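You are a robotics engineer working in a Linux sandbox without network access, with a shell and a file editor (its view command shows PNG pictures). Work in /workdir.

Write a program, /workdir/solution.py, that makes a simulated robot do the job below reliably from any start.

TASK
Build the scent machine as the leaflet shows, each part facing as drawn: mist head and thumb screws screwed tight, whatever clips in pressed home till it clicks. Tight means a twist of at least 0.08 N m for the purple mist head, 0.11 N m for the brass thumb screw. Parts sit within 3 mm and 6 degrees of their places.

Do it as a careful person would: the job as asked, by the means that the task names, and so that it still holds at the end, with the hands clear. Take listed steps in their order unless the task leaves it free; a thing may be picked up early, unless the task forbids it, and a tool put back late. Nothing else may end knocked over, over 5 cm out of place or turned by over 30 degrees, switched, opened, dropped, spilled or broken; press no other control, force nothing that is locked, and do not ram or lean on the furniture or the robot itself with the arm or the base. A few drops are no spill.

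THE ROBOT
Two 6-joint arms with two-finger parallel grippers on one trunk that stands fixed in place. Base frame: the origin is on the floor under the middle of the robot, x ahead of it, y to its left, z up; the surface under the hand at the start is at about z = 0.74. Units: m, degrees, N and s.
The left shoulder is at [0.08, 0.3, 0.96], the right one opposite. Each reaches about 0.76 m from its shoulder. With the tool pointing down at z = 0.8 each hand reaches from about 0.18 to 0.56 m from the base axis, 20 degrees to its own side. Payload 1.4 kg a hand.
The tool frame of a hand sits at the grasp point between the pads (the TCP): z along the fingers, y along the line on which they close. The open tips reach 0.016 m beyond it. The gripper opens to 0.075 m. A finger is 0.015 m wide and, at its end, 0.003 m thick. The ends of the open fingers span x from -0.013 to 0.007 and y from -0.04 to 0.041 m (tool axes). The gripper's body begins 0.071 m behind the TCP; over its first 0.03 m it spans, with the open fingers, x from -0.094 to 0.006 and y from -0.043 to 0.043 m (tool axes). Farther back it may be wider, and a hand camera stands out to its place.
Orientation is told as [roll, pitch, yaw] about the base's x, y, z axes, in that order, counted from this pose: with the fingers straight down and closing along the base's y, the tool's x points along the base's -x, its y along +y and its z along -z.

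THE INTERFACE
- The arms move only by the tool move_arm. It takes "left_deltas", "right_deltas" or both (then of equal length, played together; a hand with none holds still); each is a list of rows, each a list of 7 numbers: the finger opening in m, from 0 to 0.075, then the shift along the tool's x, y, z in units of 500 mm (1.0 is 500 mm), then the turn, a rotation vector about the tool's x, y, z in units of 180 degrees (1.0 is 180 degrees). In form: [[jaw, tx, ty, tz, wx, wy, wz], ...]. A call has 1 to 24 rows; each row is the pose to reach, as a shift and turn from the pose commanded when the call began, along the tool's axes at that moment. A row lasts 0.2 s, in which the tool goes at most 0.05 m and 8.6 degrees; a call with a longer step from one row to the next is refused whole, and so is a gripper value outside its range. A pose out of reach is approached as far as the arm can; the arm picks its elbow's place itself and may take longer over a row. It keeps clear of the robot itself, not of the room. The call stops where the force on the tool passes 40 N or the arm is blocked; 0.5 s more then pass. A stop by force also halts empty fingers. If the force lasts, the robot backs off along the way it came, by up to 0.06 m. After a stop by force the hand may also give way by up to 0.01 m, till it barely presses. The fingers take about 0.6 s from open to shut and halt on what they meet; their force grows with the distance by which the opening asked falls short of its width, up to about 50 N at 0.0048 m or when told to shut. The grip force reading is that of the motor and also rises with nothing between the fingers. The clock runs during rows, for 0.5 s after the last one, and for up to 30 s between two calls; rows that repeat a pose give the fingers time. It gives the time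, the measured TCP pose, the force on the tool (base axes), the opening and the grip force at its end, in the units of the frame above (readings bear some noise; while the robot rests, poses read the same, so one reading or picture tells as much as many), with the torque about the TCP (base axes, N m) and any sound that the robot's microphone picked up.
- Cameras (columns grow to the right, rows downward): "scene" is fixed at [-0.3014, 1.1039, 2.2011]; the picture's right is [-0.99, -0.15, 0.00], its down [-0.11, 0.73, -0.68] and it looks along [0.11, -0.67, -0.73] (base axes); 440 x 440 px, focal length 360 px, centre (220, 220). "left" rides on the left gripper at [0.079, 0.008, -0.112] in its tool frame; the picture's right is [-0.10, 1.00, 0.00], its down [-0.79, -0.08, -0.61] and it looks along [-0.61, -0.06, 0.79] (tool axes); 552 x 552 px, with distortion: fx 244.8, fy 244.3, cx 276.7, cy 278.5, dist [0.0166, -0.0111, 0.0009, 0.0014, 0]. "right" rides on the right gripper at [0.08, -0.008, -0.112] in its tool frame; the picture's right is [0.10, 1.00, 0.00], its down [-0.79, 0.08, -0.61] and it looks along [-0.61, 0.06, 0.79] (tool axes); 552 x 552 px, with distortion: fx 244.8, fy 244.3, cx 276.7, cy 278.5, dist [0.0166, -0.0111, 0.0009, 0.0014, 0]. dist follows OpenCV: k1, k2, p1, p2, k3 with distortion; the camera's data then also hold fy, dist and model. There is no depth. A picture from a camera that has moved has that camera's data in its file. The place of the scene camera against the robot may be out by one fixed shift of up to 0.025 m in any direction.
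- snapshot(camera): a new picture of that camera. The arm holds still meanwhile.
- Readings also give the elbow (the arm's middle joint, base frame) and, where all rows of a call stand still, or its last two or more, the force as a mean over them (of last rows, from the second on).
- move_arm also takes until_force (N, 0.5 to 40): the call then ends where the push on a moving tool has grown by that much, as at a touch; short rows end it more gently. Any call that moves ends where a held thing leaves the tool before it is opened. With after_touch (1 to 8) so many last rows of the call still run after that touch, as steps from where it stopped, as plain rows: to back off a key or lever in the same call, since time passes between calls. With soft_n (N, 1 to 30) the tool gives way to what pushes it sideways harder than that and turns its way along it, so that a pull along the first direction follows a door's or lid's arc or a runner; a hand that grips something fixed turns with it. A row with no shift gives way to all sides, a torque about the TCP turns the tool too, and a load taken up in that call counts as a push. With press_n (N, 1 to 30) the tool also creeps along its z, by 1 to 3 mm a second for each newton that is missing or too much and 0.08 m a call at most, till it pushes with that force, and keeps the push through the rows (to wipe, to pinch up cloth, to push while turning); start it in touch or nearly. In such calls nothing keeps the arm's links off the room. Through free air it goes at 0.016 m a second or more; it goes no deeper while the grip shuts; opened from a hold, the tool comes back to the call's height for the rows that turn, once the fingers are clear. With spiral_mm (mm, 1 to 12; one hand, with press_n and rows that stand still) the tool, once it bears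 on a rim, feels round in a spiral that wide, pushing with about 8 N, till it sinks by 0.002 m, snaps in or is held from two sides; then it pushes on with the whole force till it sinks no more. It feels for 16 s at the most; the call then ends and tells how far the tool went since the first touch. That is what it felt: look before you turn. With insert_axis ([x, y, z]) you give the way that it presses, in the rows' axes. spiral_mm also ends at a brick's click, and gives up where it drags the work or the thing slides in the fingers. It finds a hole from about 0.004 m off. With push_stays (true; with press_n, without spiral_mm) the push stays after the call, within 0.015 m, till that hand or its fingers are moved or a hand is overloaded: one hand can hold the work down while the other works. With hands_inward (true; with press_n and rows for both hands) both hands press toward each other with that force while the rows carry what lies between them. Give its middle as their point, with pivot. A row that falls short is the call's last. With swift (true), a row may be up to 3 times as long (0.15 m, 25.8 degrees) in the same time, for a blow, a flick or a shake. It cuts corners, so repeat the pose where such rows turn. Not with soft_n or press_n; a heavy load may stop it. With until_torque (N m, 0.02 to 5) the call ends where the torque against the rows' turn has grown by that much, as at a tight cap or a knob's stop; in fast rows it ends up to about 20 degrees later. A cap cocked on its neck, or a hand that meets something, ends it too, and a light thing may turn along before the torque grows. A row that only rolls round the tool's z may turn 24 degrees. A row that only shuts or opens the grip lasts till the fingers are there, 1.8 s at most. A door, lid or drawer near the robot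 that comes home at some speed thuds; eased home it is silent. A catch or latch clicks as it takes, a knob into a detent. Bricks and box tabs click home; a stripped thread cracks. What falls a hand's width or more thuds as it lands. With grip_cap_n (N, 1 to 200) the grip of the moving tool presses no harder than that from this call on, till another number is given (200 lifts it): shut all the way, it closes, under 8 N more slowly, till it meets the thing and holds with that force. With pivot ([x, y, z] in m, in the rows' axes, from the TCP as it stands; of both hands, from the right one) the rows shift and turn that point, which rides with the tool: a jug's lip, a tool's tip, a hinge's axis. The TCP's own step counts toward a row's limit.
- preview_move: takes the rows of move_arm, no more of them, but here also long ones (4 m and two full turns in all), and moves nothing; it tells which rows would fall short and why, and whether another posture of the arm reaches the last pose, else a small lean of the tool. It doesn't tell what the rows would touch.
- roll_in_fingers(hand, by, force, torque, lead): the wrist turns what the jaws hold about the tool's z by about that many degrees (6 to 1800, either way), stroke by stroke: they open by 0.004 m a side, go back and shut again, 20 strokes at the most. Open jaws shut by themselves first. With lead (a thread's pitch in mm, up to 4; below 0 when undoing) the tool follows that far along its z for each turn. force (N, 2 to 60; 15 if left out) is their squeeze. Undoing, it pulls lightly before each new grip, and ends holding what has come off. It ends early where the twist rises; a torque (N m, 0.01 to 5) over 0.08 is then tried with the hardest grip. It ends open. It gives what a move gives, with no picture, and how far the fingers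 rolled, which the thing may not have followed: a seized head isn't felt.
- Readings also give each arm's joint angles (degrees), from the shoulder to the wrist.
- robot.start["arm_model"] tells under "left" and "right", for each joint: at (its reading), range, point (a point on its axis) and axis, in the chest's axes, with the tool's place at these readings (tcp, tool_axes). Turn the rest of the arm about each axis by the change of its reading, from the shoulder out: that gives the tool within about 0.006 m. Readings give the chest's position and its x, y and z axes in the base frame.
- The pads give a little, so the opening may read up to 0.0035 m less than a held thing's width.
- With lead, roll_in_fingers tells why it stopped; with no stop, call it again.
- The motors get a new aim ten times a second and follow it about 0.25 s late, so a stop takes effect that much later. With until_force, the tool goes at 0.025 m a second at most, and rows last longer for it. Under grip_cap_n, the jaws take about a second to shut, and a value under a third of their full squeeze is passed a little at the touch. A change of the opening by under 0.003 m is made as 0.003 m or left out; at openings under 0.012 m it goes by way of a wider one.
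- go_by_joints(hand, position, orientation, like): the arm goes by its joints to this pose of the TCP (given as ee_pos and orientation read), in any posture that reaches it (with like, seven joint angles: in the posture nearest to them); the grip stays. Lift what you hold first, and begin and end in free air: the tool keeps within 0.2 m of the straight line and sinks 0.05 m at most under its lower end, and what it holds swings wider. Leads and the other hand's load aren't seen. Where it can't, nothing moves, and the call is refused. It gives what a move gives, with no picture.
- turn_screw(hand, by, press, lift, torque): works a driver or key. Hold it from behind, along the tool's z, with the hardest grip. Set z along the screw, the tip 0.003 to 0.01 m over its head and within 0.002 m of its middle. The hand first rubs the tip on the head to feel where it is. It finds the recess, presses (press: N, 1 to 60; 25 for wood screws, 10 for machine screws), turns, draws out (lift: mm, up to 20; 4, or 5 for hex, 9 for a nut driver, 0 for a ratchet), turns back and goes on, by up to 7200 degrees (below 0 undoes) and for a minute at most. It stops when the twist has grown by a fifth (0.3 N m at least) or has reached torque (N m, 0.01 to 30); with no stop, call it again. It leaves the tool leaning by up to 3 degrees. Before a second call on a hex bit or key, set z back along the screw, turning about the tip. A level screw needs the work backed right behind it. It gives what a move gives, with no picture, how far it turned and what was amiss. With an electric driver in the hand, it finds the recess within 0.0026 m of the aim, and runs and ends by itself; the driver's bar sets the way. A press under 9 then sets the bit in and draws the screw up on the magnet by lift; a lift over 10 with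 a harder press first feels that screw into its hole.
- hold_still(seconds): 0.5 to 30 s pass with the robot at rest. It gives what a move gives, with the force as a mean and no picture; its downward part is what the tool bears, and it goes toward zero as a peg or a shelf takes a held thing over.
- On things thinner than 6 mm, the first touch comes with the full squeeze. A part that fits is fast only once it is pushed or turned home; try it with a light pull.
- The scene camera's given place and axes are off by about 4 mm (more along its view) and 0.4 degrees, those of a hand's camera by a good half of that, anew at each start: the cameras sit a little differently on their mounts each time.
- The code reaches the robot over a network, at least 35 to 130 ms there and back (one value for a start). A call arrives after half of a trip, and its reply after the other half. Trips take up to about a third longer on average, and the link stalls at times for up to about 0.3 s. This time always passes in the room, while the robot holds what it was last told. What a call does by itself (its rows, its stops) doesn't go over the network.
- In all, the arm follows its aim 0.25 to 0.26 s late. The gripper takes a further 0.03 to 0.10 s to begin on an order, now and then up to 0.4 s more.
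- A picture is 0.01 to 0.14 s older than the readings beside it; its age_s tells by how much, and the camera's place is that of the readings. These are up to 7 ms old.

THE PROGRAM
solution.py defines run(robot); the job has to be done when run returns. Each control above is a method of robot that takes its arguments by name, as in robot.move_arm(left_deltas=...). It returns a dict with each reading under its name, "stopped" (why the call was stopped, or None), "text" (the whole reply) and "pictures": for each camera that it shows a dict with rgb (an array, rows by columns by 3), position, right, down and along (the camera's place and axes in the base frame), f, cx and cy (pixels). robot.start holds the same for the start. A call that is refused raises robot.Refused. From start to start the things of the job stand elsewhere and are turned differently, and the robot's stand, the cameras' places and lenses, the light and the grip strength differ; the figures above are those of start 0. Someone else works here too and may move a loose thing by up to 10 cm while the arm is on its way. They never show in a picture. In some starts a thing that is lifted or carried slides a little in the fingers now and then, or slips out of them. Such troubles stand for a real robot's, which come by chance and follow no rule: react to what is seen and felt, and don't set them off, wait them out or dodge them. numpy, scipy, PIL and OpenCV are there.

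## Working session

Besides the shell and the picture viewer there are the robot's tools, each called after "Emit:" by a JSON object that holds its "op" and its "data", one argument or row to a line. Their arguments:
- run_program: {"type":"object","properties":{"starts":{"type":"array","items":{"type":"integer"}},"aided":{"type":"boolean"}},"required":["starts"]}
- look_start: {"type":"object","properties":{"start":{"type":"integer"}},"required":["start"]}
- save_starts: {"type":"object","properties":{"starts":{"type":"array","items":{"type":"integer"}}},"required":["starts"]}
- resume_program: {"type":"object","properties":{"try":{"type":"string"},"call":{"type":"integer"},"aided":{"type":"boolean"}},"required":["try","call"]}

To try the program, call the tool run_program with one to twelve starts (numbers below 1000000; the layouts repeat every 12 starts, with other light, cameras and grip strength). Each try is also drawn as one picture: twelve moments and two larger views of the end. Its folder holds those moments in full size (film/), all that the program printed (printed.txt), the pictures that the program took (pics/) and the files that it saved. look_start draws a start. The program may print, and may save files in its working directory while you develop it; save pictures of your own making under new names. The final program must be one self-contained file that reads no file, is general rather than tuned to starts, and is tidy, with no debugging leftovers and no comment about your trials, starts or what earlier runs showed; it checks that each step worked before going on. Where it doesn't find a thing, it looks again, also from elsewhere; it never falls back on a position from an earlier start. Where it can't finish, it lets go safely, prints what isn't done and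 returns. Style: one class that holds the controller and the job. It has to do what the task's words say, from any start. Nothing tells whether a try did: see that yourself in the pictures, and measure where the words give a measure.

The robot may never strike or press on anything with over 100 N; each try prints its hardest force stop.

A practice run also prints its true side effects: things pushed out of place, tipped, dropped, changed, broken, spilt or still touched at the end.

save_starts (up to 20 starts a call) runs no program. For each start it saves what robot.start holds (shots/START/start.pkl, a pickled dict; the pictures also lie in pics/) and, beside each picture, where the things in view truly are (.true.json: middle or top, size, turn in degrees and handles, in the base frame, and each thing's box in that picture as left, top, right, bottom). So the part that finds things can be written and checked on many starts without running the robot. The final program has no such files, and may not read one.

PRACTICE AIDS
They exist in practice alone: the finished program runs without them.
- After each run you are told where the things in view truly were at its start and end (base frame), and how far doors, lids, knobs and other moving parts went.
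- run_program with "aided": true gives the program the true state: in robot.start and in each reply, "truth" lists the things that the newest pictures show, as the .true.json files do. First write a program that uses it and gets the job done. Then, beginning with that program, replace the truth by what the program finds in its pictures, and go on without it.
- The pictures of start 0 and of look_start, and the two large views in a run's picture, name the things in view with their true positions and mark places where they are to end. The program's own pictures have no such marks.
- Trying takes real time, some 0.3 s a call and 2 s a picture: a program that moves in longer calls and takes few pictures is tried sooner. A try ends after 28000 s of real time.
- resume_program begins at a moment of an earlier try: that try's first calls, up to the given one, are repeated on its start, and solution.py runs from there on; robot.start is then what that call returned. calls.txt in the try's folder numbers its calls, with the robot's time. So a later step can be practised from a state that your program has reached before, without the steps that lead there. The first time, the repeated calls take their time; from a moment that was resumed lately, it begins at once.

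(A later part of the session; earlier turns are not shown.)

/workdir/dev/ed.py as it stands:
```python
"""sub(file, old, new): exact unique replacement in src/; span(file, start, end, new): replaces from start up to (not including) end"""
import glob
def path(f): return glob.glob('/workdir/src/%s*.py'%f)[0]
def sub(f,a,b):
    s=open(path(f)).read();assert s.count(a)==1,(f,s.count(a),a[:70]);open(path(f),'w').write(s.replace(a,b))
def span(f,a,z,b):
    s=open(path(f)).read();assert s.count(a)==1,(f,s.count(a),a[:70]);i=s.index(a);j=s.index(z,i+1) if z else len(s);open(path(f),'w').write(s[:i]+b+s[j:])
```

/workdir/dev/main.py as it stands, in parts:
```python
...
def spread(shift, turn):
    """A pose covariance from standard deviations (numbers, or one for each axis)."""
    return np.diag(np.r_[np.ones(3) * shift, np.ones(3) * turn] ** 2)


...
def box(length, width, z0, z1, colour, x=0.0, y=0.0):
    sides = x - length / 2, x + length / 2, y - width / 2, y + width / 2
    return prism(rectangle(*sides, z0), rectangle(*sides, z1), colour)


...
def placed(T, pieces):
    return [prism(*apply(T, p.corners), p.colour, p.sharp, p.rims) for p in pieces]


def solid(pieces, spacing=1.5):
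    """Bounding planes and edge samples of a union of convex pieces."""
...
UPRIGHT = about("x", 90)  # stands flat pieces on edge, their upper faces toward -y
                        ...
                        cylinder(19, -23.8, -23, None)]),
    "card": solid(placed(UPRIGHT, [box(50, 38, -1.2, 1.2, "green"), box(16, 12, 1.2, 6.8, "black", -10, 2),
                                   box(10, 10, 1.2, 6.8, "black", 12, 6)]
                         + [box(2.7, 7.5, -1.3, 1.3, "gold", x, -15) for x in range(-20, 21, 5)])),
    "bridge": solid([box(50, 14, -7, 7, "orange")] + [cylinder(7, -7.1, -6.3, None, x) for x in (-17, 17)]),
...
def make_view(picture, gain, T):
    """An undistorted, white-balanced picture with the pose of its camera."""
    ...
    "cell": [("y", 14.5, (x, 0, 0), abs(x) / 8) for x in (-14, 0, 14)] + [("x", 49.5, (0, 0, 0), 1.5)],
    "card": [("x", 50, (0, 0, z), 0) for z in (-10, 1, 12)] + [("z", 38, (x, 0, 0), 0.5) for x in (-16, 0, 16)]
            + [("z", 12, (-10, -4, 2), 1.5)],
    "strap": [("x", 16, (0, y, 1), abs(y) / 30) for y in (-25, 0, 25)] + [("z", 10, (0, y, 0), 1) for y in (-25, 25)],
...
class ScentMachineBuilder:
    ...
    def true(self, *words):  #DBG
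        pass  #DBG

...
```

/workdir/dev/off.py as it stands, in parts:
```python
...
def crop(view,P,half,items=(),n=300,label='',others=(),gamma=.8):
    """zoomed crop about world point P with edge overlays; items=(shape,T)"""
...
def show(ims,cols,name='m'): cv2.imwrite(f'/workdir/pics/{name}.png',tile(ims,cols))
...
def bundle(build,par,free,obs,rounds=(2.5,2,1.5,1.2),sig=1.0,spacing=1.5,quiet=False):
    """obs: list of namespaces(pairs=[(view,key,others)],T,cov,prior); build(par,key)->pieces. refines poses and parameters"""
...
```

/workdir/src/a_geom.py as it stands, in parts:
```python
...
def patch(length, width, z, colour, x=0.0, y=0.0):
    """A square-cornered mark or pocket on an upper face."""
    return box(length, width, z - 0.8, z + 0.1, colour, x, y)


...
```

View /workdir/pics/m.png

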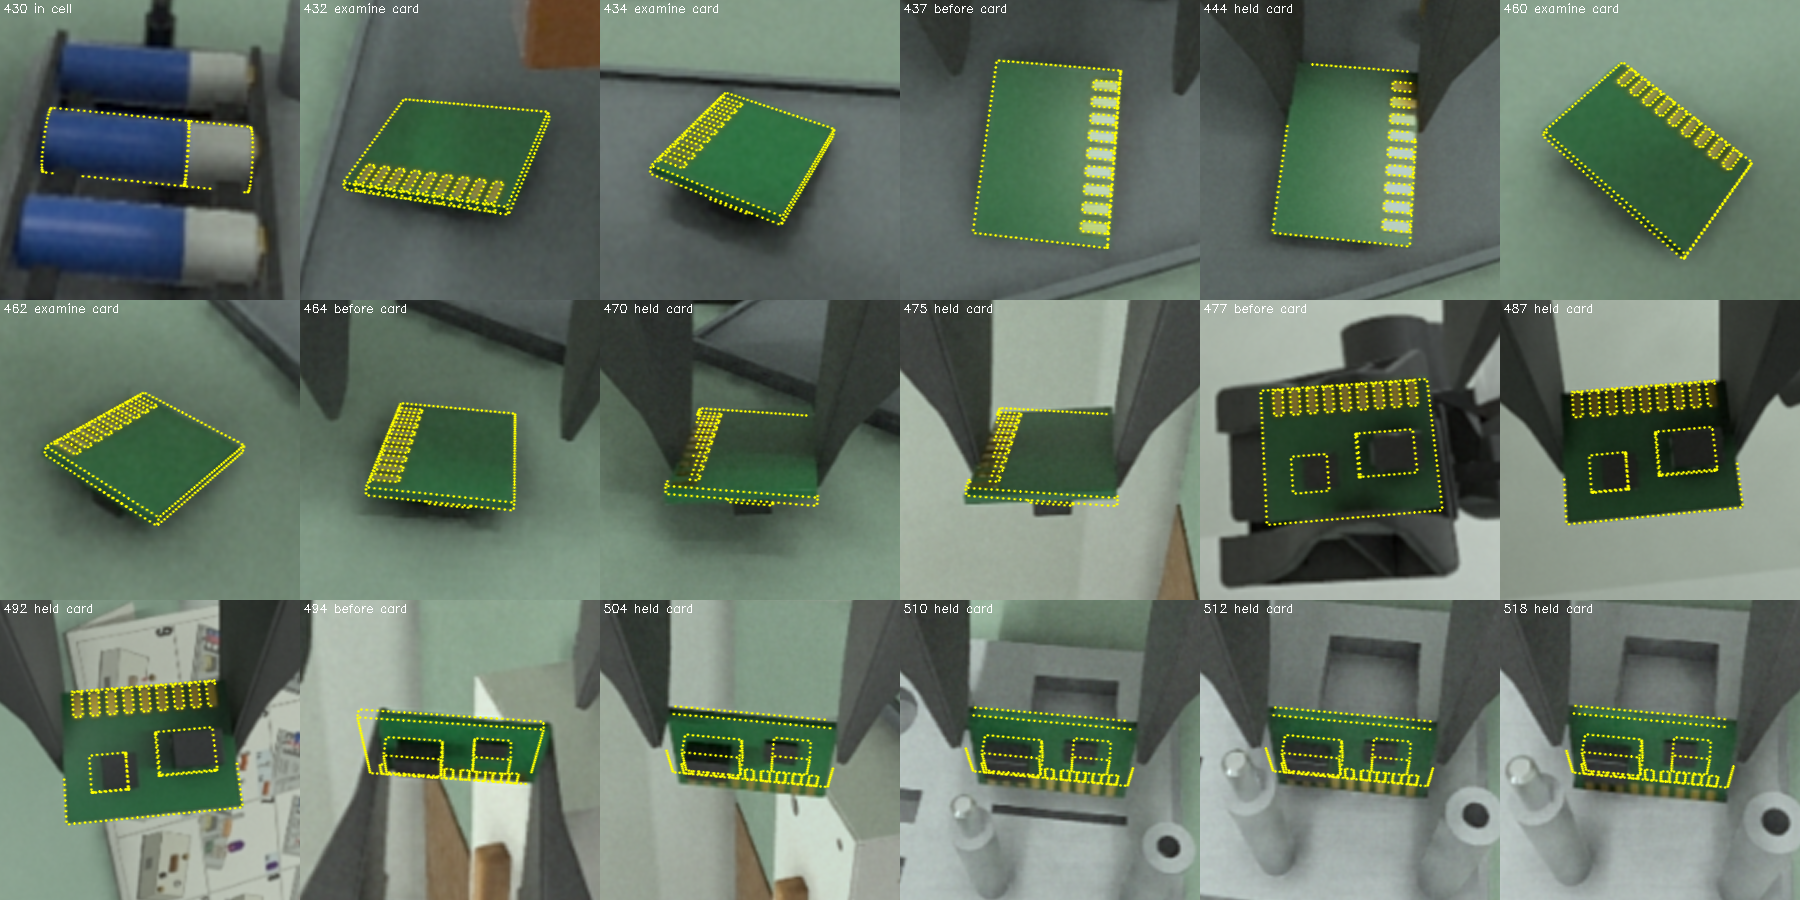

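```bash
cd /workdir; ls runs/045_start51/ runs/045_start51/pics | head -30; ls runs/045_start51/pics | wc -l; cat dev/off.py | head -70; cat src/c_vision.py
```

```text
runs/045_start51/:
c
calls.txt
ck_end.pkl
ck_s0.pkl
ck_s1.pkl
ck_s2.pkl
ck_s3.pkl
ck_s4.pkl
ck_s5.pkl
ck_s6.pkl
ck_s7.pkl
ck_s8.pkl
ck_s9.pkl
film
film.png
log.txt
pics
printed.txt
solution.py

runs/045_start51/pics:
1000_right.json
1000_right.png
1005_right.json
1005_right.png
1022_right.json
1022_right.png
1024_right.json
1024_right.png
330
# offline helpers on top of main.py
import sys,pickle,time;sys.path.insert(0,'/workdir/dev')
import main
from main import *
np.set_printoptions(precision=2,suppress=True,linewidth=170)
def mmT(T): T=T.copy();T[:3,3]=T[:3,3]*1e3-[0,0,740];return T
def camT(p):
    C=at(*(np.array(p['position'])*1e3-[0,0,740]));C[:3,:3]=Rotation.from_matrix(np.array([p['right'],p['down'],p['along']]).T).as_matrix();return C
def tile(ims,cols):
    ims=list(ims)
    while len(ims)%cols: ims.append(np.zeros_like(ims[0]))
    return np.vstack([np.hstack(ims[i:i+cols]) for i in range(0,len(ims),cols)])
def crop(view,P,half,items=(),n=300,label='',others=(),gamma=.8):
    """zoomed crop about world point P with edge overlays; items=(shape,T)"""
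    u,d=project(view,np.asarray(P,float));r=half*view.focal[0]/d;k=n/(2*r)
    M=np.array([[k,0,n/2-k*u[0]],[0,k,n/2-k*u[1]]]);im=cv2.warpAffine(view.image.astype('f4')/64,M,(n,n),flags=cv2.INTER_CUBIC)
    im=np.ascontiguousarray((np.clip(im/255,0,1)**gamma*255).astype('u1')[...,::-1])
    for j,(shape,T) in enumerate(items):
        i,_=visible_edges(view,shape,T,[o for o in others if o.T is not T])
        for x in project(view,apply(T,shape.points[i]))[0]@M[:,:2].T+M[:,2]: cv2.circle(im,(int(x[0]*16),int(x[1]*16)),11,((0,255,255),(255,0,255))[j>0],-1,cv2.LINE_AA,4)
    im=np.ascontiguousarray(im[::-1,::-1]);cv2.putText(im,label,(3,12),0,.4,(255,255,255),1)
    return im
def show(ims,cols,name='m'): cv2.imwrite(f'/workdir/pics/{name}.png',tile(ims,cols))
def rawview(p):
    K=np.array([[p['f'],0,p['cx']],[0,p['fy'],p['cy']],[0,0,1]])
    m=cv2.initUndistortRectifyMap(K,np.array(p['dist']),None,K,(552,552),cv2.CV_32FC2)[0]
    im=cv2.GaussianBlur(cv2.remap(p['rgb'].astype('f4'),m,None,cv2.INTER_CUBIC),(0,0),.5)
    free=np.zeros((552,552),'u1');free[4:-4,4:-4]=1
    return SimpleNamespace(image=im,T=camT(p),focal=K[[0,1],[0,1]],centre=K[:2,2],free=free,hand=p.get('hand'))
def bundle(build,par,free,obs,rounds=(2.5,2,1.5,1.2),sig=1.0,spacing=1.5,quiet=False):
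    """obs: list of namespaces(pairs=[(view,key,others)],T,cov,prior); build(par,key)->pieces. refines poses and parameters"""
    for R in rounds:
        cache={};M=[]
        for o in obs:
            rows=[]
            for view,key,others in o.pairs:
                if key not in cache:
                    S=solid(build(par,key),spacing);dP=[]
                    for k in free:
                        dV=(np.concatenate([p.corners.reshape(-1,3) for p in build(dict(par,**{k:par[k]+.1}),key)])-S.corners)/.1
                        dP.append(dV[S.ends[:,0]]*(1-S.share[:,None])+dV[S.ends[:,1]]*S.share[:,None])
                    cache[key]=S,np.array(dP)
                S,dP=cache[key];sm=visible_edges(view,S,o.T,others)
                if not len(sm[0]):continue
                J,d,c,sz=edge_terms(view,S,o.T,sm,o.T[:3,3],R)
                rows.append((J[:,:6],np.einsum('kij,ij->ik',dP[:,sm[0]],J[:,:3]@o.T[:3,:3]),d,c*sz/.36))
            if rows:M.append((o,*map(np.concatenate,zip(*rows))))
        x=np.zeros(len(free));xs=[np.zeros(6)]*len(M)
        for it in range(6):
            H=np.eye(len(free))*sig;g=-x*sig;keep=[]
            for (o,A,B,d,w),xi in zip(M,xs):
                r=d-A@xi-B@x;W=w/(1+(r/(R/4))**2);P=inv(o.cov);Hi=inv(A.T@(A*W[:,None])+P);C=A.T@(B*W[:,None]);gi=A.T@(W*r)+P@(step_between(o.T,o.prior)-xi)
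                H+=B.T@(B*W[:,None])-C.T@Hi@C;g+=B.T@(W*r)-C.T@Hi@gi;keep.append((Hi,C,gi))
            dx=np.linalg.solve(H,g);x+=dx;xs=[xi+Hi@(gi-C@dx) for xi,(Hi,C,gi) in zip(xs,keep)]
        for k,v in zip(free,x):par[k]+=v
        for m,xi in zip(M,xs):m[0].T=nudged(m[0].T,xi)
    sd=np.sqrt(np.diag(inv(H)))
    if not quiet:print(' '.join('%s=%.2f(%.2f)'%(k,par[k],e) for k,e in zip(free,sd)),'| med res %.2f'%np.median(np.abs(np.concatenate([m[3][m[4]>.5] for m in M]))))
def classes(v,names):
    cols=[(255,255,255),(0,0,255),(0,255,0),(255,0,0),(0,255,255),(255,0,255),(255,255,0),(0,128,255)];o=np.zeros(v.image.shape)
    for n,c in zip(names,cols):o+=colour_table()[v.codes,COLOUR_INDEX[n]][...,None]*np.array(c)*.7
    return np.ascontiguousarray(np.hstack([np.clip(v.image/64,0,255)[:350,:,::-1],np.clip(o*(.3+.7*v.free[...,None]),0,255)[:350]]).astype('u1')[::-1,::-1])
# ---------------------------------------------------------------- seeing

EDGE_NOISE = 0.6  # pixels, for one of many neighbouring edge samples


def project(view, points):
    """Pixels and depths of points in a view."""
    local = (points - view.T[:3, 3]) @ view.T[:3, :3]
    depth = np.maximum(local[..., 2], 1.0)
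    return local[..., :2] / depth[..., None] * view.focal + view.centre, depth


def pixel_index(image, pixels):
    rows, columns = image.shape
    return (np.clip(pixels[..., 1] + 0.5, 0, rows - 1).astype("i4") * columns
            + np.clip(pixels[..., 0] + 0.5, 0, columns - 1).astype("i4"))


def pick_pixels(image, pixels):
    """The values of an image at the nearest pixels, taken from its border beyond it."""
    return image.take(pixel_index(image, pixels))


def in_sight(view, points, things):
    """Which points are inside the picture and hidden neither by the gripper nor by these things."""
    clear = pick_pixels(view.free, project(view, points)[0]) > 0
    eye = view.T[:3, 3]
    for thing in (*things, *view.screens):
        i = np.flatnonzero(clear)
        rays, middle = points[i] - eye, thing.T[:3, 3] - eye
        distance = norm(rays, axis=1)
        rays /= distance[:, None]
        near = middle @ middle - (rays @ middle) ** 2 < thing.shape.radius ** 2
        if near.any():
            run = cast(thing.shape, apply(inv(thing.T), eye[None])[0], rays[near] @ thing.T[:3, :3])[0]
            clear[i[near]] = run > distance[near] - 3
    return clear


def visible_edges(view, shape, T, others):
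    """The edge samples of a solid that a view shows, and which way is outward at its outline."""
    eye = apply(inv(T), view.T[None, :3, 3])[0]
    rays = shape.points - eye
    facing = np.einsum("ijk,ik->ij", shape.normals, rays) < 0
    i = np.flatnonzero((facing[:, 0] != facing[:, 1]) | facing[:, 0] & shape.sharp)
    i = i[in_sight(view, apply(T, shape.points[i]), others)]
    i = i[cast(shape, eye, unit(rays[i]))[0] > norm(rays[i], axis=1) - 1]
    return i, facing[i, 0] != facing[i, 1]


def match_edges(view, pixels, normals, reach):
    """How far along its normal each sample finds an edge in the picture, and how clear that is."""
    steps = np.arange(-reach - 1, reach + 1.1, 0.5)
    across = normals[:, None, ::-1] * [0.8, -0.8]
    lines = pixels[:, None] + steps[:, None] * normals[:, None]
    profile = sum(cv2.remap(view.image, (lines + k * across).astype("f4"), None, cv2.INTER_CUBIC) / 192
                  for k in (-1, 0, 1))
    change = norm(profile[:, 2:] - profile[:, :-2], axis=2)
    peaks = (change[:, 1:-1] >= change[:, :-2]) & (change[:, 1:-1] > change[:, 2:])
    merit = peaks * np.sqrt(change[:, 1:-1]) * np.exp(-(steps[2:-2] / reach) ** 2)
    best = merit.argmax(1)
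    a, b, c = (change[np.arange(len(best)), best + k] for k in range(3))
    offset = steps[best + 2] + 0.25 * (a - c) / np.minimum(a - 2 * b + c, -1e-6)
    return offset, (merit.max(1) > 0) * np.clip((b - 4) / 12, 0, 1)


def edge_terms(view, shape, T, samples, pivot, reach, shift=0.0):
    """For edge samples: how a nudge about the pivot moves them in the picture, and where they should be."""
    i, outline = samples
    points, R = apply(T, shape.points[i]), T[:3, :3]
    pixels, depth = project(view, points)
    rays = points - view.T[:3, 3]
    sideways = unit(np.cross(rays, shape.tangents[i] @ R.T))
    sideways *= np.where((sideways * (shape.normals[i].sum(1) @ R.T)).sum(1) < 0, -1, 1)[:, None]
    flat = (sideways @ view.T[:3, :3])[:, :2]
    rate = sideways * (view.focal[0] / depth / (norm(flat, axis=1) + 1e-6))[:, None]
    offset, clarity = match_edges(view, pixels + shift, unit(flat), reach)
    size = shape.lengths[i] * view.focal[0] / depth * norm(np.cross(unit(rays), shape.tangents[i] @ R.T), axis=1)
    rates = np.c_[rate, np.radians(np.cross(points - pivot, rate)), outline, unit(flat)]
    return rates, offset, clarity, np.minimum(size / 2, 1)


def fit_edges(pairs, T, cov, reaches=(3, 2, 2, 1.5, 1.5), prior=None, slack=0.01):
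    """Moves the pose T till the edges fixed to it match the pictures.

    pairs holds (view, solid, its pose in T, things that may hide it). The pose is drawn toward
    prior (T if none) with the covariance cov. One more unknown takes up the blur that makes
    outlines seem wider or narrower, and each pair may slide in its picture by about slack pixels.
    Gives the pose, its covariance, the share of the edges that were found, and their number.
    """
    prior, slides = T if prior is None else prior, np.zeros((len(pairs), 2))
    stiffness = np.diag(np.r_[np.zeros(6), 1 / 0.2 ** 2, np.full(slides.size, 1 / slack ** 2)])
    stiffness[:6, :6] = inv(cov)
    result = SimpleNamespace(T=T, cov=cov, support=0.0, count=0.0, information=np.zeros((6, 6)))
    for k, reach in enumerate(reaches):
        if k % 3 == 0:
            seen = [visible_edges(view, shape, T @ place, others) for view, shape, place, others in pairs]
        terms = []
        for n, (view, shape, place, _) in enumerate(pairs):
            if len(seen[n][0]):
                rates, *rest = edge_terms(view, shape, T @ place, seen[n], T[:3, 3], reach, slides[n])
                terms.append([np.c_[rates[:, :7], np.kron(np.eye(len(pairs))[n], rates[:, 7:])], *rest])
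        if not terms:
            return result
        J, offset, clarity, size = map(np.concatenate, zip(*terms))
        pull, step = stiffness @ np.r_[step_between(T, prior), 0, -slides.ravel()], np.zeros(len(stiffness))
        for scale in (reach / 2, reach / 3, reach / 4):
            weight = clarity * size / (1 + ((offset - J @ step) / scale) ** 2) / EDGE_NOISE ** 2
            H = J.T @ (J * weight[:, None]) + stiffness
            step = np.linalg.solve(H, J.T @ (weight * offset) + pull)
        T, slides = nudged(T, step[:6]), slides + step[7:].reshape(-1, 2)
    found = np.sqrt(clarity) * (np.abs(offset - J @ step) < 0.8)
    result.T, result.cov, result.count = T, inv(H)[:6, :6], size.sum()
    result.support = (found * size).sum() / (size.sum() + 5)
    result.information = inv(result.cov) - stiffness[:6, :6]
    return result
```

```bash
cd /workdir; ls runs/045_start51/pics | grep png | sort -n | tr '\n' ' ' | cut -c1-1500; echo; grep -n "snapshot" runs/045_start51/calls.txt | sed -n '1,200p' | awk -F: '{print $2}' | awk '$1+0>=470 && $1+0<=522' | head -20; sed -n 470,478p runs/045_start51/calls.txt | cut -c1-150; cat runs/045_start51/pics/1000_right.json
```

```text
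156_right.png 161_left.png 163_left.png 166_left.png 173_left.png 177_left.png 179_left.png 185_left.png 200_left.png 202_left.png 208_left.png 211_left.png 214_left.png 216_left.png 230_left.png 232_left.png 234_left.png 241_left.png 246_left.png 249_right.png 261_right.png 264_right.png 266_right.png 272_right.png 286_right.png 289_right.png 292_right.png 294_right.png 305_left.png 307_left.png 309_left.png 318_left.png 321_left.png 323_left.png 329_left.png 356_left.png 358_left.png 361_left.png 364_left.png 378_left.png 380_left.png 385_left.png 401_left.png 403_left.png 406_left.png 408_left.png 417_left.png 420_left.png 422_left.png 428_left.png 434_left.png 437_right.png 447_right.png 450_right.png 452_right.png 455_right.png 472_right.png 474_right.png 476_right.png 478_right.png 481_right.png 489_right.png 505_right.png 507_right.png 510_right.png 516_right.png 521_right.png 523_left.png 534_left.png 539_left.png 541_right.png 551_right.png 553_right.png 557_right.png 560_right.png 566_right.png 568_right.png 595_right.png 597_right.png 599_right.png 618_right.png 620_right.png 622_right.png 631_right.png 647_right.png 649_right.png 652_right.png 666_right.png 668_right.png 671_right.png 684_right.png 686_right.png 688_right.png 698_right.png 700_right.png 706_right.png 708_left.png 720_left.png 726_left.png 728_right.png 738_right.png 741_right.png 743_right.png 746_right.png 770_right.png 772_right.png 778_right.png 799_right.png 801_right.png 805_left.png 807_left

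470 795.7 s snapshot
475 810.7 s snapshot
477 813.5 s snapshot
487 830.1 s snapshot
492 843.9 s snapshot
494 846.5 s snapshot
504 862.3 s snapshot
506 863.8 s snapshot
510 871.6 s snapshot
512 873.7 s snapshot
518 878.7 s snapshot
520 880.0 s snapshot
470 795.7 s snapshot
471 801.4 s move_arm
472 803.0 s move_arm
473 807.4 s move_arm
474 810.6 s move_arm
475 810.7 s snapshot
476 813.4 s move_arm
477 813.5 s snapshot
478 815.0 s move_arm
{"position": [0.4313, -0.2575, 0.9171], "right": [-0.9942, -0.0538, 0.0928], "down": [0.0097, 0.8165, 0.5773], "along": [-0.1069, 0.5748, -0.8112], "f": 244.8, "cx": 276.7, "cy": 278.5, "fy": 244.3, "dist": [0.0166, -0.0111, 0.0009, 0.0014, 0], "model": "radial", "age_s": 0.041}
```

```bash
cd /workdir; cat > dev/raw.py <<'E'
"""raw pictures of a run by call number"""
import glob,json,cv2,numpy as np
def pics(run):
    d=sorted(glob.glob('/workdir/runs/%s*'%run))[-1]
    F=sorted(glob.glob(d+'/pics/*.png'),key=lambda f:int(f.split('/')[-1].split('_')[0]))
    C=[int(l.split()[0]) for l in open(d+'/calls.txt') if 'snapshot' in l]
    return dict(zip(C[-len(F):],F)) if len(F)<=len(C) else dict(zip(C,F[-len(C):]))
def load(f):
    p=json.load(open(f[:-3]+'json'));p['rgb']=cv2.imread(f)[...,::-1].copy();return p
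E
python3 - <<'E'
import sys;sys.path.insert(0,'/workdir/dev')
from raw import *
P=pics('045_start51');print(len(P),[ (k,P[k].split('/')[-1]) for k in (470,477,487,492,494,510)])
ims=[]
for k in (470,477,487,492,494,510):
    im=cv2.imread(P[k])[::-1,::-1];im=im[552-300:552-130,276-100:276+100]
    im=(np.clip(im/255*1.5,0,1)**.7*255).astype('u1');ims.append(cv2.resize(im,None,fx=3,fy=3,interpolation=cv2.INTER_CUBIC))
cv2.imwrite('/workdir/pics/m.png',np.vstack([np.hstack(ims[:3]),np.hstack(ims[3:])]))
E
```

```text
165 [(470, '516_right.png'), (477, '523_left.png'), (487, '534_left.png'), (492, '539_left.png'), (494, '541_right.png'), (510, '557_right.png')]
```

View /workdir/pics/m.png

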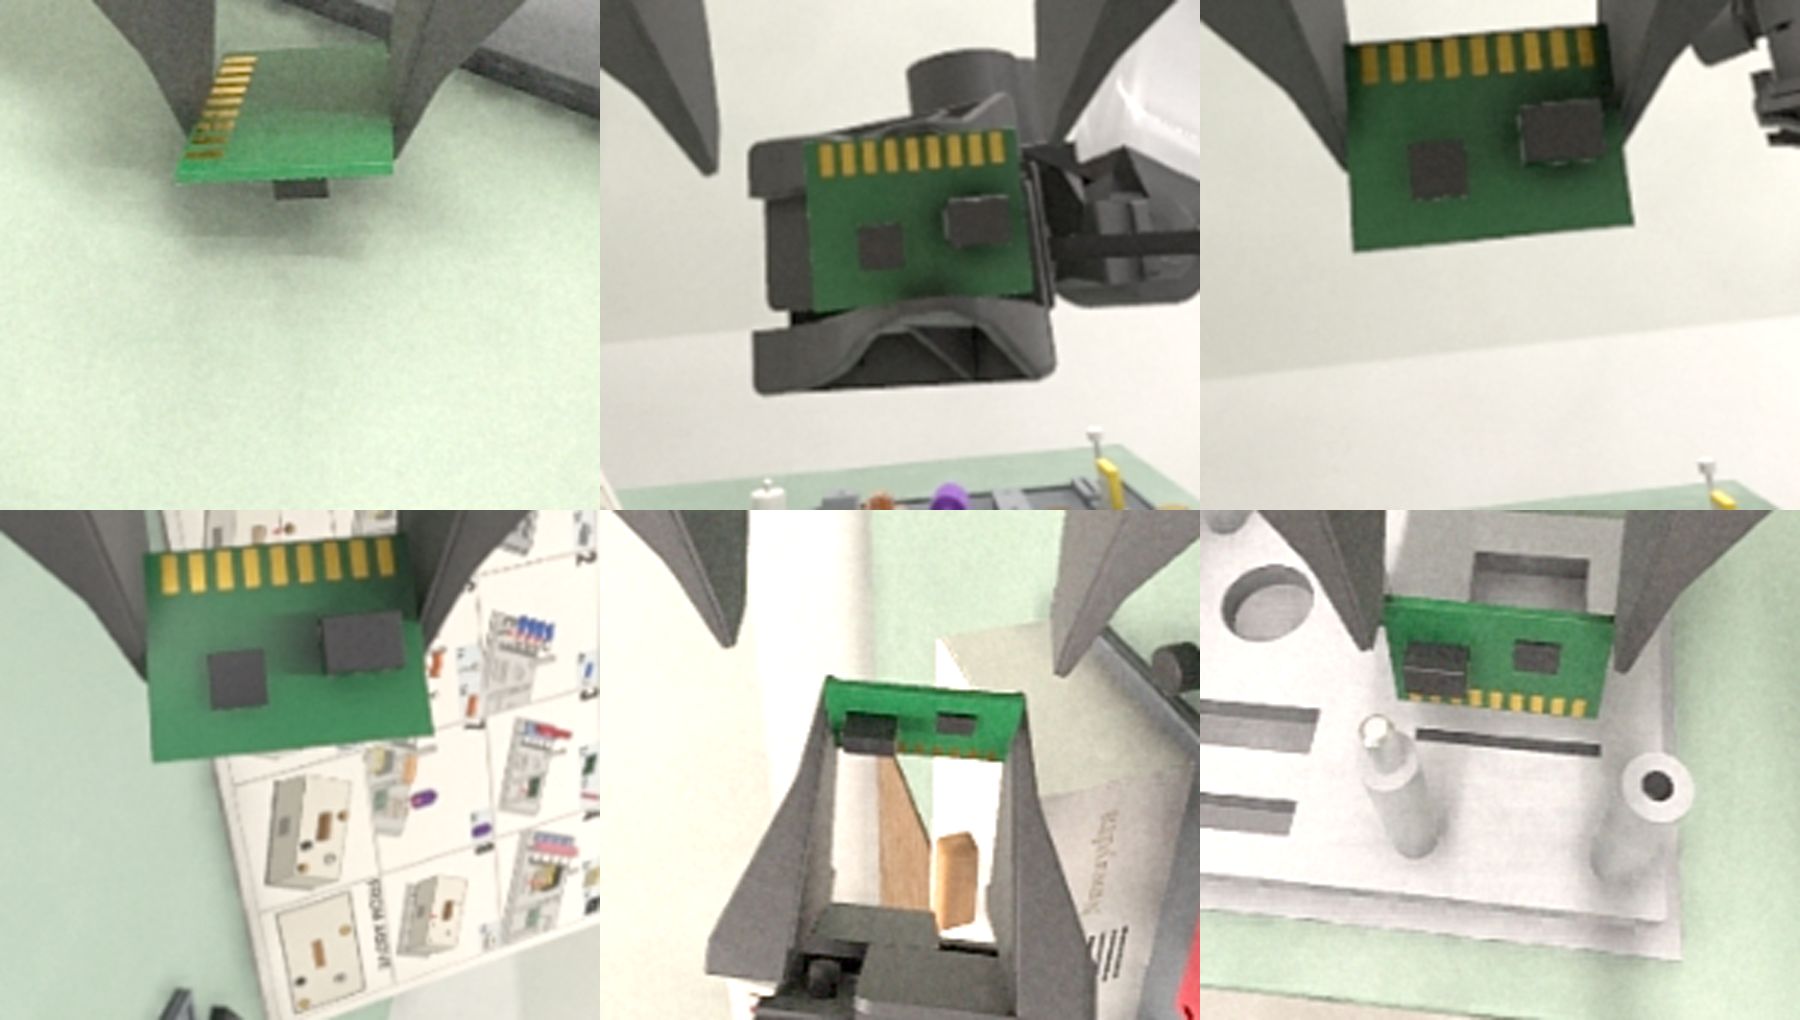

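```bash
cd /workdir; cat > dev/card.py <<'E'
import sys;sys.path.insert(0,'/workdir/dev')
from off import *
from raw import *
P=pics('045_start51')
def build(p,key):
    return placed(UPRIGHT,[box(p['L'],p['W'],-p['t'],p['t'],'green'),box(p['a'],p['b'],p['t'],p['h'],'black',p['x'],p['y']),box(p['c'],p['c'],p['t'],p['h2'],'black',p['x2'],p['y2'])]+[box(p['gw'],p['gl'],-p['t']-.1,p['t']+.1,'gold',x*p['pitch'],p['gy']) for x in range(-4,5)])
par=dict(L=50,W=38,t=1.2,a=14,b=10,h=7,x=-13,y=0,c=10,h2=2.2,x2=10,y2=6,gw=2.7,gl=7,pitch=5,gy=-15)
# corners clicked in the montage (3x, flipped): gold edge x=+25,x=-25, top edge x=-25,x=+25
C={477:[(807,142),(1018,127),(1032,292),(814,311)],487:[(1344,44),(1607,24),(1634,224),(1353,252)],492:[(145,553),(407,535),(433,735),(153,762)],510:[(1598,716),(1398,702),(1385,600),(1614,620)]}
obs=[];ims=[]
for j,k in enumerate((470,477,487,492,494,510)):
    if k not in C:continue
    p=load(P[k]);v=make_view(p,np.ones(3)*1.3,np.eye(4))
    c=np.array(C[k],float)-[600*(j%3),510*(j//3)];c=551-((c+.5)/3-.5+[176,252])
    K=np.array([[p['f'],0,p['cx']],[0,p['fy'],p['cy']],[0,0,1]])
    O=np.array([(25,-1.2,-19),(-25,-1.2,-19),(-25,-1.2,19),(25,-1.2,19)],float)
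    n,R,t,e=cv2.solvePnPGeneric(O,c,K,np.array(p['dist']),flags=cv2.SOLVEPNP_IPPE);T=np.eye(4);T[:3,:3]=cv2.Rodrigues(R[0])[0];T[:3,3]=t[0][:,0];print(k,e.ravel(),T[:3,3],T[:3,1])
    obs.append(SimpleNamespace(pairs=[(v,0,[])],T=T,prior=T,cov=spread(3,4)))
bundle(build,par,['W','t','a','b','h','x','y','c','h2','x2','y2','gw','gl','pitch','gy'],obs,rounds=(2.5,2,1.5,1.5,1.2,1.2),sig=.5)
S=solid(build(par,0))
show([crop(o.pairs[0][0],o.T[:3,3],35,[(S,o.T)],450) for o in obs],4)
E
python3 dev/card.py
```

```text
477 [0.25 0.82] [ -5.36 -35.74 170.26] [ 0.12 -0.09  0.99]
487 [0.19 1.52] [  1.94 -13.11 135.95] [ 0.02 -0.27  0.96]
492 [0.19 1.39] [  1.91 -13.25 136.44] [ 0.04 -0.23  0.97]
510 [0.43 4.34] [ -0.57 -20.41 172.4 ] [-0.09  0.72  0.69]
W=37.92(0.10) t=1.22(0.08) a=14.16(0.14) b=10.41(0.13) h=8.66(0.17) x=-13.11(0.09) y=1.73(0.12) c=10.28(0.11) h2=1.27(0.22) x2=9.16(0.09) y2=5.70(0.09) gw=2.68(0.04) gl=8.01(0.09) pitch=5.03(0.01) gy=-14.97(0.05) | med res 0.14
```

View /workdir/pics/m.png

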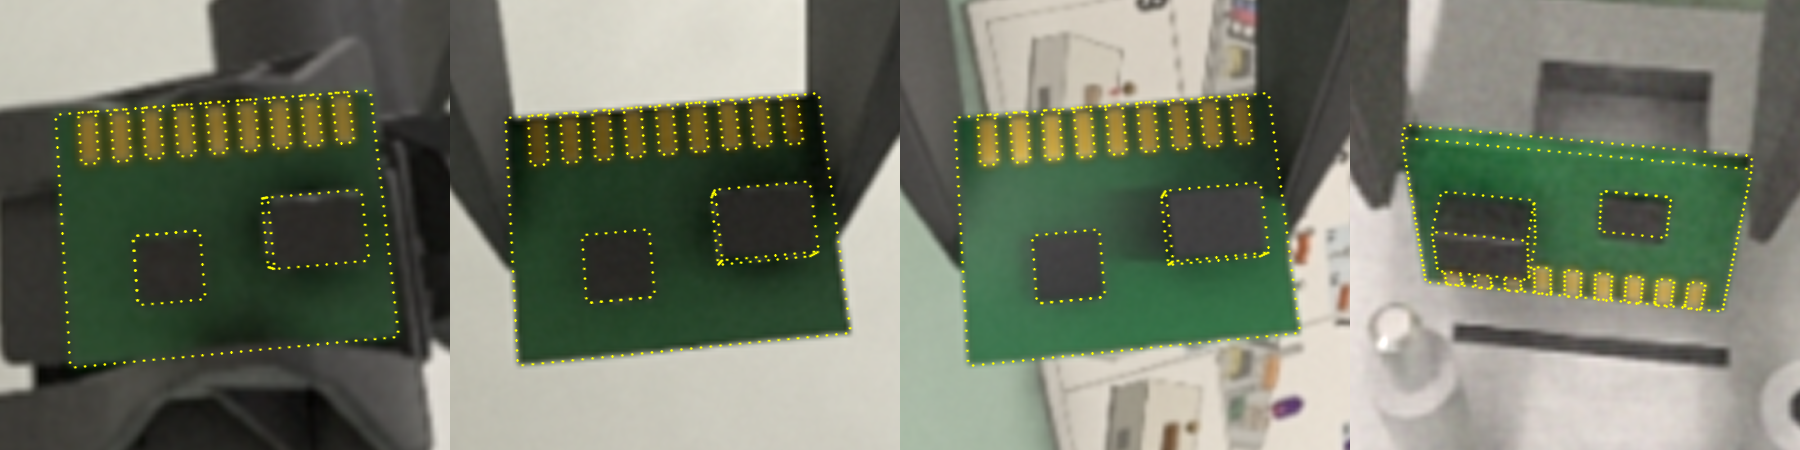

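```bash
cd /workdir; python3 - <<'E'
import json,glob
for f in sorted(glob.glob('shots/*/pics/*scene*.true.json'))[:14]:
    J=json.load(open(f));J=J if isinstance(J,list) else J.get('things',J)
    for t in J:
        if 'card' in t['name']:print(f.split('/')[1],{k:v for k,v in t.items() if k!='box'})
E
```

```text
0 {'name': 'green circuit card', 'centre': [0.361, -0.555, 0.746], 'size': [0.05, 0.011, 0.038], 'yaw': -77.0, 'tilt': 95, 'foot_top_z': [0.739, 0.754]}
10 {'name': 'green circuit card', 'centre': [0.345, -0.269, 0.745], 'size': [0.05, 0.011, 0.038], 'yaw': 75.0, 'tilt': 71, 'foot_top_z': [0.732, 0.759]}
1000 {'name': 'green circuit card', 'centre': [0.571, -0.237, 0.746], 'size': [0.05, 0.011, 0.038], 'yaw': 169.0, 'tilt': 98, 'foot_top_z': [0.737, 0.755]}
11 {'name': 'green circuit card', 'centre': [0.551, -0.119, 0.75], 'size': [0.05, 0.011, 0.038], 'yaw': -41.0, 'tilt': 90, 'foot_top_z': [0.738, 0.761]}
111 {'name': 'green circuit card', 'centre': [0.496, -0.32, 0.75], 'size': [0.05, 0.011, 0.038], 'yaw': 71.0, 'tilt': 90, 'foot_top_z': [0.738, 0.761]}
12 {'name': 'green circuit card', 'centre': [0.361, -0.555, 0.746], 'size': [0.05, 0.011, 0.038], 'yaw': -76.0, 'tilt': 95, 'foot_top_z': [0.739, 0.754]}
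123456 {'name': 'green circuit card', 'centre': [0.361, -0.555, 0.746], 'size': [0.05, 0.011, 0.038], 'yaw': -76.0, 'tilt': 95, 'foot_top_z': [0.739, 0.754]}
2 {'name': 'green circuit card', 'centre': [0.41, -0.137, 0.747], 'size': [0.05, 0.011, 0.038], 'yaw': -69.0, 'tilt': 90, 'foot_top_z': [0.74, 0.754]}
25 {'name': 'green circuit card', 'centre': [0.54, -0.519, 0.745], 'size': [0.05, 0.011, 0.038], 'yaw': 175.0, 'tilt': 71, 'foot_top_z': [0.732, 0.759]}
3 {'name': 'green circuit card', 'centre': [0.496, -0.32, 0.75], 'size': [0.05, 0.011, 0.038], 'yaw': 71.0, 'tilt': 90, 'foot_top_z': [0.738, 0.761]}
38 {'name': 'green circuit card', 'centre': [0.41, -0.137, 0.747], 'size': [0.05, 0.011, 0.038], 'yaw': -69.0, 'tilt': 90, 'foot_top_z': [0.74, 0.754]}
4 {'name': 'green circuit card', 'centre': [0.571, -0.237, 0.746], 'size': [0.05, 0.011, 0.038], 'yaw': 169.0, 'tilt': 98, 'foot_top_z': [0.737, 0.755]}
5 {'name': 'green circuit card', 'centre': [0.524, -0.383, 0.75], 'size': [0.05, 0.011, 0.038], 'yaw': 167.0, 'tilt': 90, 'foot_top_z': [0.738, 0.761]}
```

```bash
cd /workdir; python3 - <<'E'
import sys;sys.path.insert(0,'dev')
from ed import *
sub('b','''box(16, 12, 1.2, 6.8, "black", -10, 2),
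                                   box(10, 10, 1.2, 6.8, "black", 12, 6)]
                         + [box(2.7, 7.5,''','''box(14, 10.2, 1.2, 9, "black", -13, 1.8),
                                   patch(10.2, 10.2, 1.25, "black", 9.1, 5.7)]
                         + [box(2.7, 7.9,''')
sub('f','''("z", 38, (x, 0, 0), 0.5) for x in (-16, 0, 16)]
            + [("z", 12, (-10, -4, 2), 1.5)],''','''("z", 38, (x, 0, 0), 0.5) for x in (-16, 0, 16)],''')
E
grep -n "def patch" -A6 src/a_geom.py; grep -n "def disc" -A4 src/a_geom.py; python3 dev/lg.py 045_start51 150 374 'anchor|settled|examine|register 1|held cell 1' | cut -c1-160 | head -150
```

```text
205:def patch(length, width, z, colour, x=0.0, y=0.0):
206-    """A square-cornered mark or pocket on an upper face."""
207-    return box(length, width, z - 0.8, z + 0.1, colour, x, y)
208-
209-
210-def pocket(mark, depth):
211-    """Makes a mark the mouth of a pocket."""
200:def disc(diameter, z, colour, x=0.0, y=0.0):
201-    """A round mark or hole on an upper face."""
202-    return cylinder(diameter, z - 0.8, z + 0.1, colour, x, y)
203-
204-
161 TRUE(ch) cell [-77.3 -38.3 38. ] yaw 0 tilt 14.0
165 lift [-0.3 -0.0 5.1]
170 register 3 0.74 1543.54 [ 0.56 0.06 4.89 -0.73 0.03 0.19]
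172 register 3 0.80 1648.97 [-1.49 -0.93 4.65 -0.52 0.06 -0.24]
172 is_in cell 1.27 0.92 [ 0.94 0.43 6.13 0.6 11.38 0.38]
172 TRUE(ch) cell [-75.3 -37.3 30. ] yaw 0 tilt 14.0
172 TROUBLE the cell does not sit in its place
178 register 3 0.33 1654.49 [-4.05 1.72 3.47 -1. 0.22 -0.01]
178 register 6 0.81 1672.10 [ 2.03 1.99 4.59 -0.51 0.05 0.25]
180 register 3 0.48 1602.80 [-0.12 -1.63 2.57 -1.75 -0.48 0.01]
180 register 6 0.75 1586.03 [-0.49 -0.94 4.57 -0.66 -0.02 -0.04]
180 is_in cell 1.26 0.88 [0.7 0.27 6.27 0.53 0.83 0.18]
180 TRUE(ch) cell [-75.3 -37.3 30. ] yaw 0 tilt 14.0
#181 t354 l {n2, grip_cap_n: 15} F[-0.5, -0.2, -0.9] w0.0 g0
183 register 4 0.85 1582.16 [-2.83 -1.52 3. -0.48 0.13 -0.44]
193 touched [ 0.4 -3.3 -0.4 -0.6 -0.2 -0.1]
#194 t370 l {n7} F[-0.4, 0.3, 10.8] w0.0 g0 heard: snap
194 bear 13 [-1. 1.6 -6.9 0.5 0.1 0.0]
196 DONE 0 cell
196 CHECKPOINT s1 call 196 clock 372 real 58 cpu 6
196 STEP 1 cell
200 plan cell 15.7 bold left 1 49.5 [ -0. -13.0 0.7] tilts 30.0 80.0 z 23.2 [inf, 25.2, inf, inf, 15.7]
202 before cell 1.10 0.81 [-2.01 -0.71 0.05 0.38 0.02 0.58]
#206 t391 l {n2, grip_cap_n: 45} F[-0.7, -0.1, 1.4] w49.3 g41
208 handover 6.5 [460. 50. 230.] [ 0.3 -0.9 0. ] [-0.0 0.9 -0.2 ] 14.50
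215 before cell 1.21 0.87 [-1.44 3.17 -1.79 -0.08 -0.08 -0.12]
#222 t417 r {n2, grip_cap_n: 45} F[1.4, 0.4, -0.3] w13.3 g42
227 held cell 0.89 0.78 [-0.84 -0. 0.25 -0.03 0.27 -0.15]
229 register 5 0.43 1036.17 [ 1.92 1.62 -0.21 0.35 -0.13 0.02]
229 register 6 0.85 1060.47 [ 1.78 7. -0.51 0.09 0.1 0.11]
229 held cell 0.99 0.83 [-1.06 -0.11 0.54 0.17 -0.51 0.03]
242 TRUE(ch) cell [-73.6 38.7 42. ] yaw -1 tilt 130.0
246 lift [0.7 0.2 4.6]
251 register 3 0.83 1314.50 [ 0.53 -0.56 0.37 0.22 -0.07 -0.38]
253 register 3 0.79 1158.20 [ 1.21 1.25 -0.19 0.13 0.25 0.12]
253 is_in cell 1.32 0.93 [-0.08 0.2 6.15 0.36 0.28 0.66]
253 TRUE(ch) cell [-74.3 37.4 29. ] yaw 1 tilt 152.0
#254 t465 r {n2, grip_cap_n: 15} F[-0.5, 0.8, -0.1] w0.0 g0
256 register 4 0.83 1463.08 [ 0.94 -1.81 -1.02 0.33 0.13 -0.36]
262 touched [ 0.9 1.0 1.1 0.1 -0.3 -0.0]
#263 t475 r {n7} F[-1.0, -0.9, 11.4] w0.0 g0 heard: snap
263 bear 13 [-4. -1.5 -7.5 -0.6 1.1 0.0]
265 DONE 1 cell
265 CHECKPOINT s2 call 265 clock 477 real 129 cpu 12
265 STEP 2 cell
270 plan cell 5.3 left [] 14.5 [ -5.8 0. -11.7 ] tilts 20.3 20.0 z 23.2 [5.3, 23.7, inf, inf]
272 before cell 1.23 0.81 [-0.02 0.33 -0.33 -0.34 1.49 0.01]
#279 t499 l {n2, grip_cap_n: 45} F[1.2, 0.9, 0.2] w13.3 g38
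284 register 5 0.81 1177.54 [-3.64 -5.6 3.75 -0.76 0.15 0.24]
293 TRUE(ch) cell [-74.6 -12.6 41. ] yaw 0 tilt 7.0
295 lift [ 2.3 -0.5 14.0]
295 lift [ 2.3 -1.9 12.9]
303 dip 1 [-0.1 2.1 7.1 5.3 0.2 0. ]
305 slid [ 0.1 3.9 6.9 5.3 0.0 -0.0]
306 slid [-0.8 1.7 5.9 7.3 0.3 0.2 ]
307 slid [ 0.3 3.2 5.9 1.4 -0.3 0.1]
310 lift [1.0 3.2 6.2]
311 bear 13 [-3. -0.2 -6.1 -0.1 0.4 -0.4]
312 bear 19 [-4. -0.0 -7.7 0.0 0.7 -0.4]
313 bear 25 [ -6.7 1.4 -10.6 0.3 1.2 -0.5 ]
314 bear 31 [ -9.1 2.7 -16.4 0.8 1.8 -0.4]
315 lift [-0.7 0.9 2.2]
317 register 4 0.79 1138.89 [ 0.73 1.84 0.6 -0.19 -0.07 -0.02]
320 held cell 0.53 0.38 [ 0.02 -0.14 -1.61 -0.04 2.27 -0.68] slid 1.07 [-0.93 -0.13 -1.85 0.16 11.65 0.08]
325 TRUE(ch) cell [-74.6 -12.6 42. ] yaw 0 tilt 10.0
331 lift [-1.7 -2.2 1.0]
332 bear 13 [-1.4 2.2 -2.9 0.5 0.6 0.0]
333 bear 19 [-4.3 2.5 -5.0 0.7 1.0 -0.1]
334 bear 25 [-6.3 4.2 -7.7 1.0 1.3 -0.0]
335 bear 31 [ -8.8 5.7 -13.4 1.4 1.9 -0.2 ]
336 lift [-2.9 -2.9 0.5]
338 register 4 0.65 941.69 [-8.92 7.72 1.44 0.34 -0.15 1.47]
338 held cell 0.95 0.78 [ 0.22 0.04 -0.28 -0.11 0.36 -0.19]
345 register 6 0.73 985.29 [ 0.21 1.75 -0.82 -0.04 0.18 0.16]
350 TRUE(ch) cell [-75. -14. 41.] yaw 0 tilt 11.0
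355 lift [-1.0 -1.3 3.1]
360 register 3 0.51 1460.12 [-0.35 0.22 3.59 -1.16 0.01 -0.11]
360 register 6 0.78 1453.31 [-0.27 -0.26 4.02 -0.55 0.12 -0.15]
362 register 3 0.39 1612.98 [0.11 0.44 1.54 0.26 0.77 0.24]
362 register 6 0.77 1652.72 [ 0.55 -0.01 4.41 -0.41 0.06 0.11]
362 is_in cell 1.20 0.87 [ 0.42 0.38 4.03 -0.57 -0.31 0.38]
362 TRUE(ch) cell [-76. -12. 28.] yaw 0 tilt 7.0
#363 t616 l {n2, grip_cap_n: 15} F[-0.1, -0.3, -0.2] w0.0 g0
365 register 4 0.80 1739.70 [ 0.15 0.89 2.37 -0.51 0.22 -0.07]
371 touched [ 0.1 -0.7 1.9 -0.1 -0.2 -0.0]
#372 t626 l {n7} F[-0.4, -0.6, 11.1] w0.0 g0 heard: snap
372 bear 13 [-0.9 0.9 -6.7 0.3 0.0 0. ]
374 DONE 2 cell
374 CHECKPOINT s3 call 374 clock 628 real 232 cpu 18
374 STEP 3 cell
```

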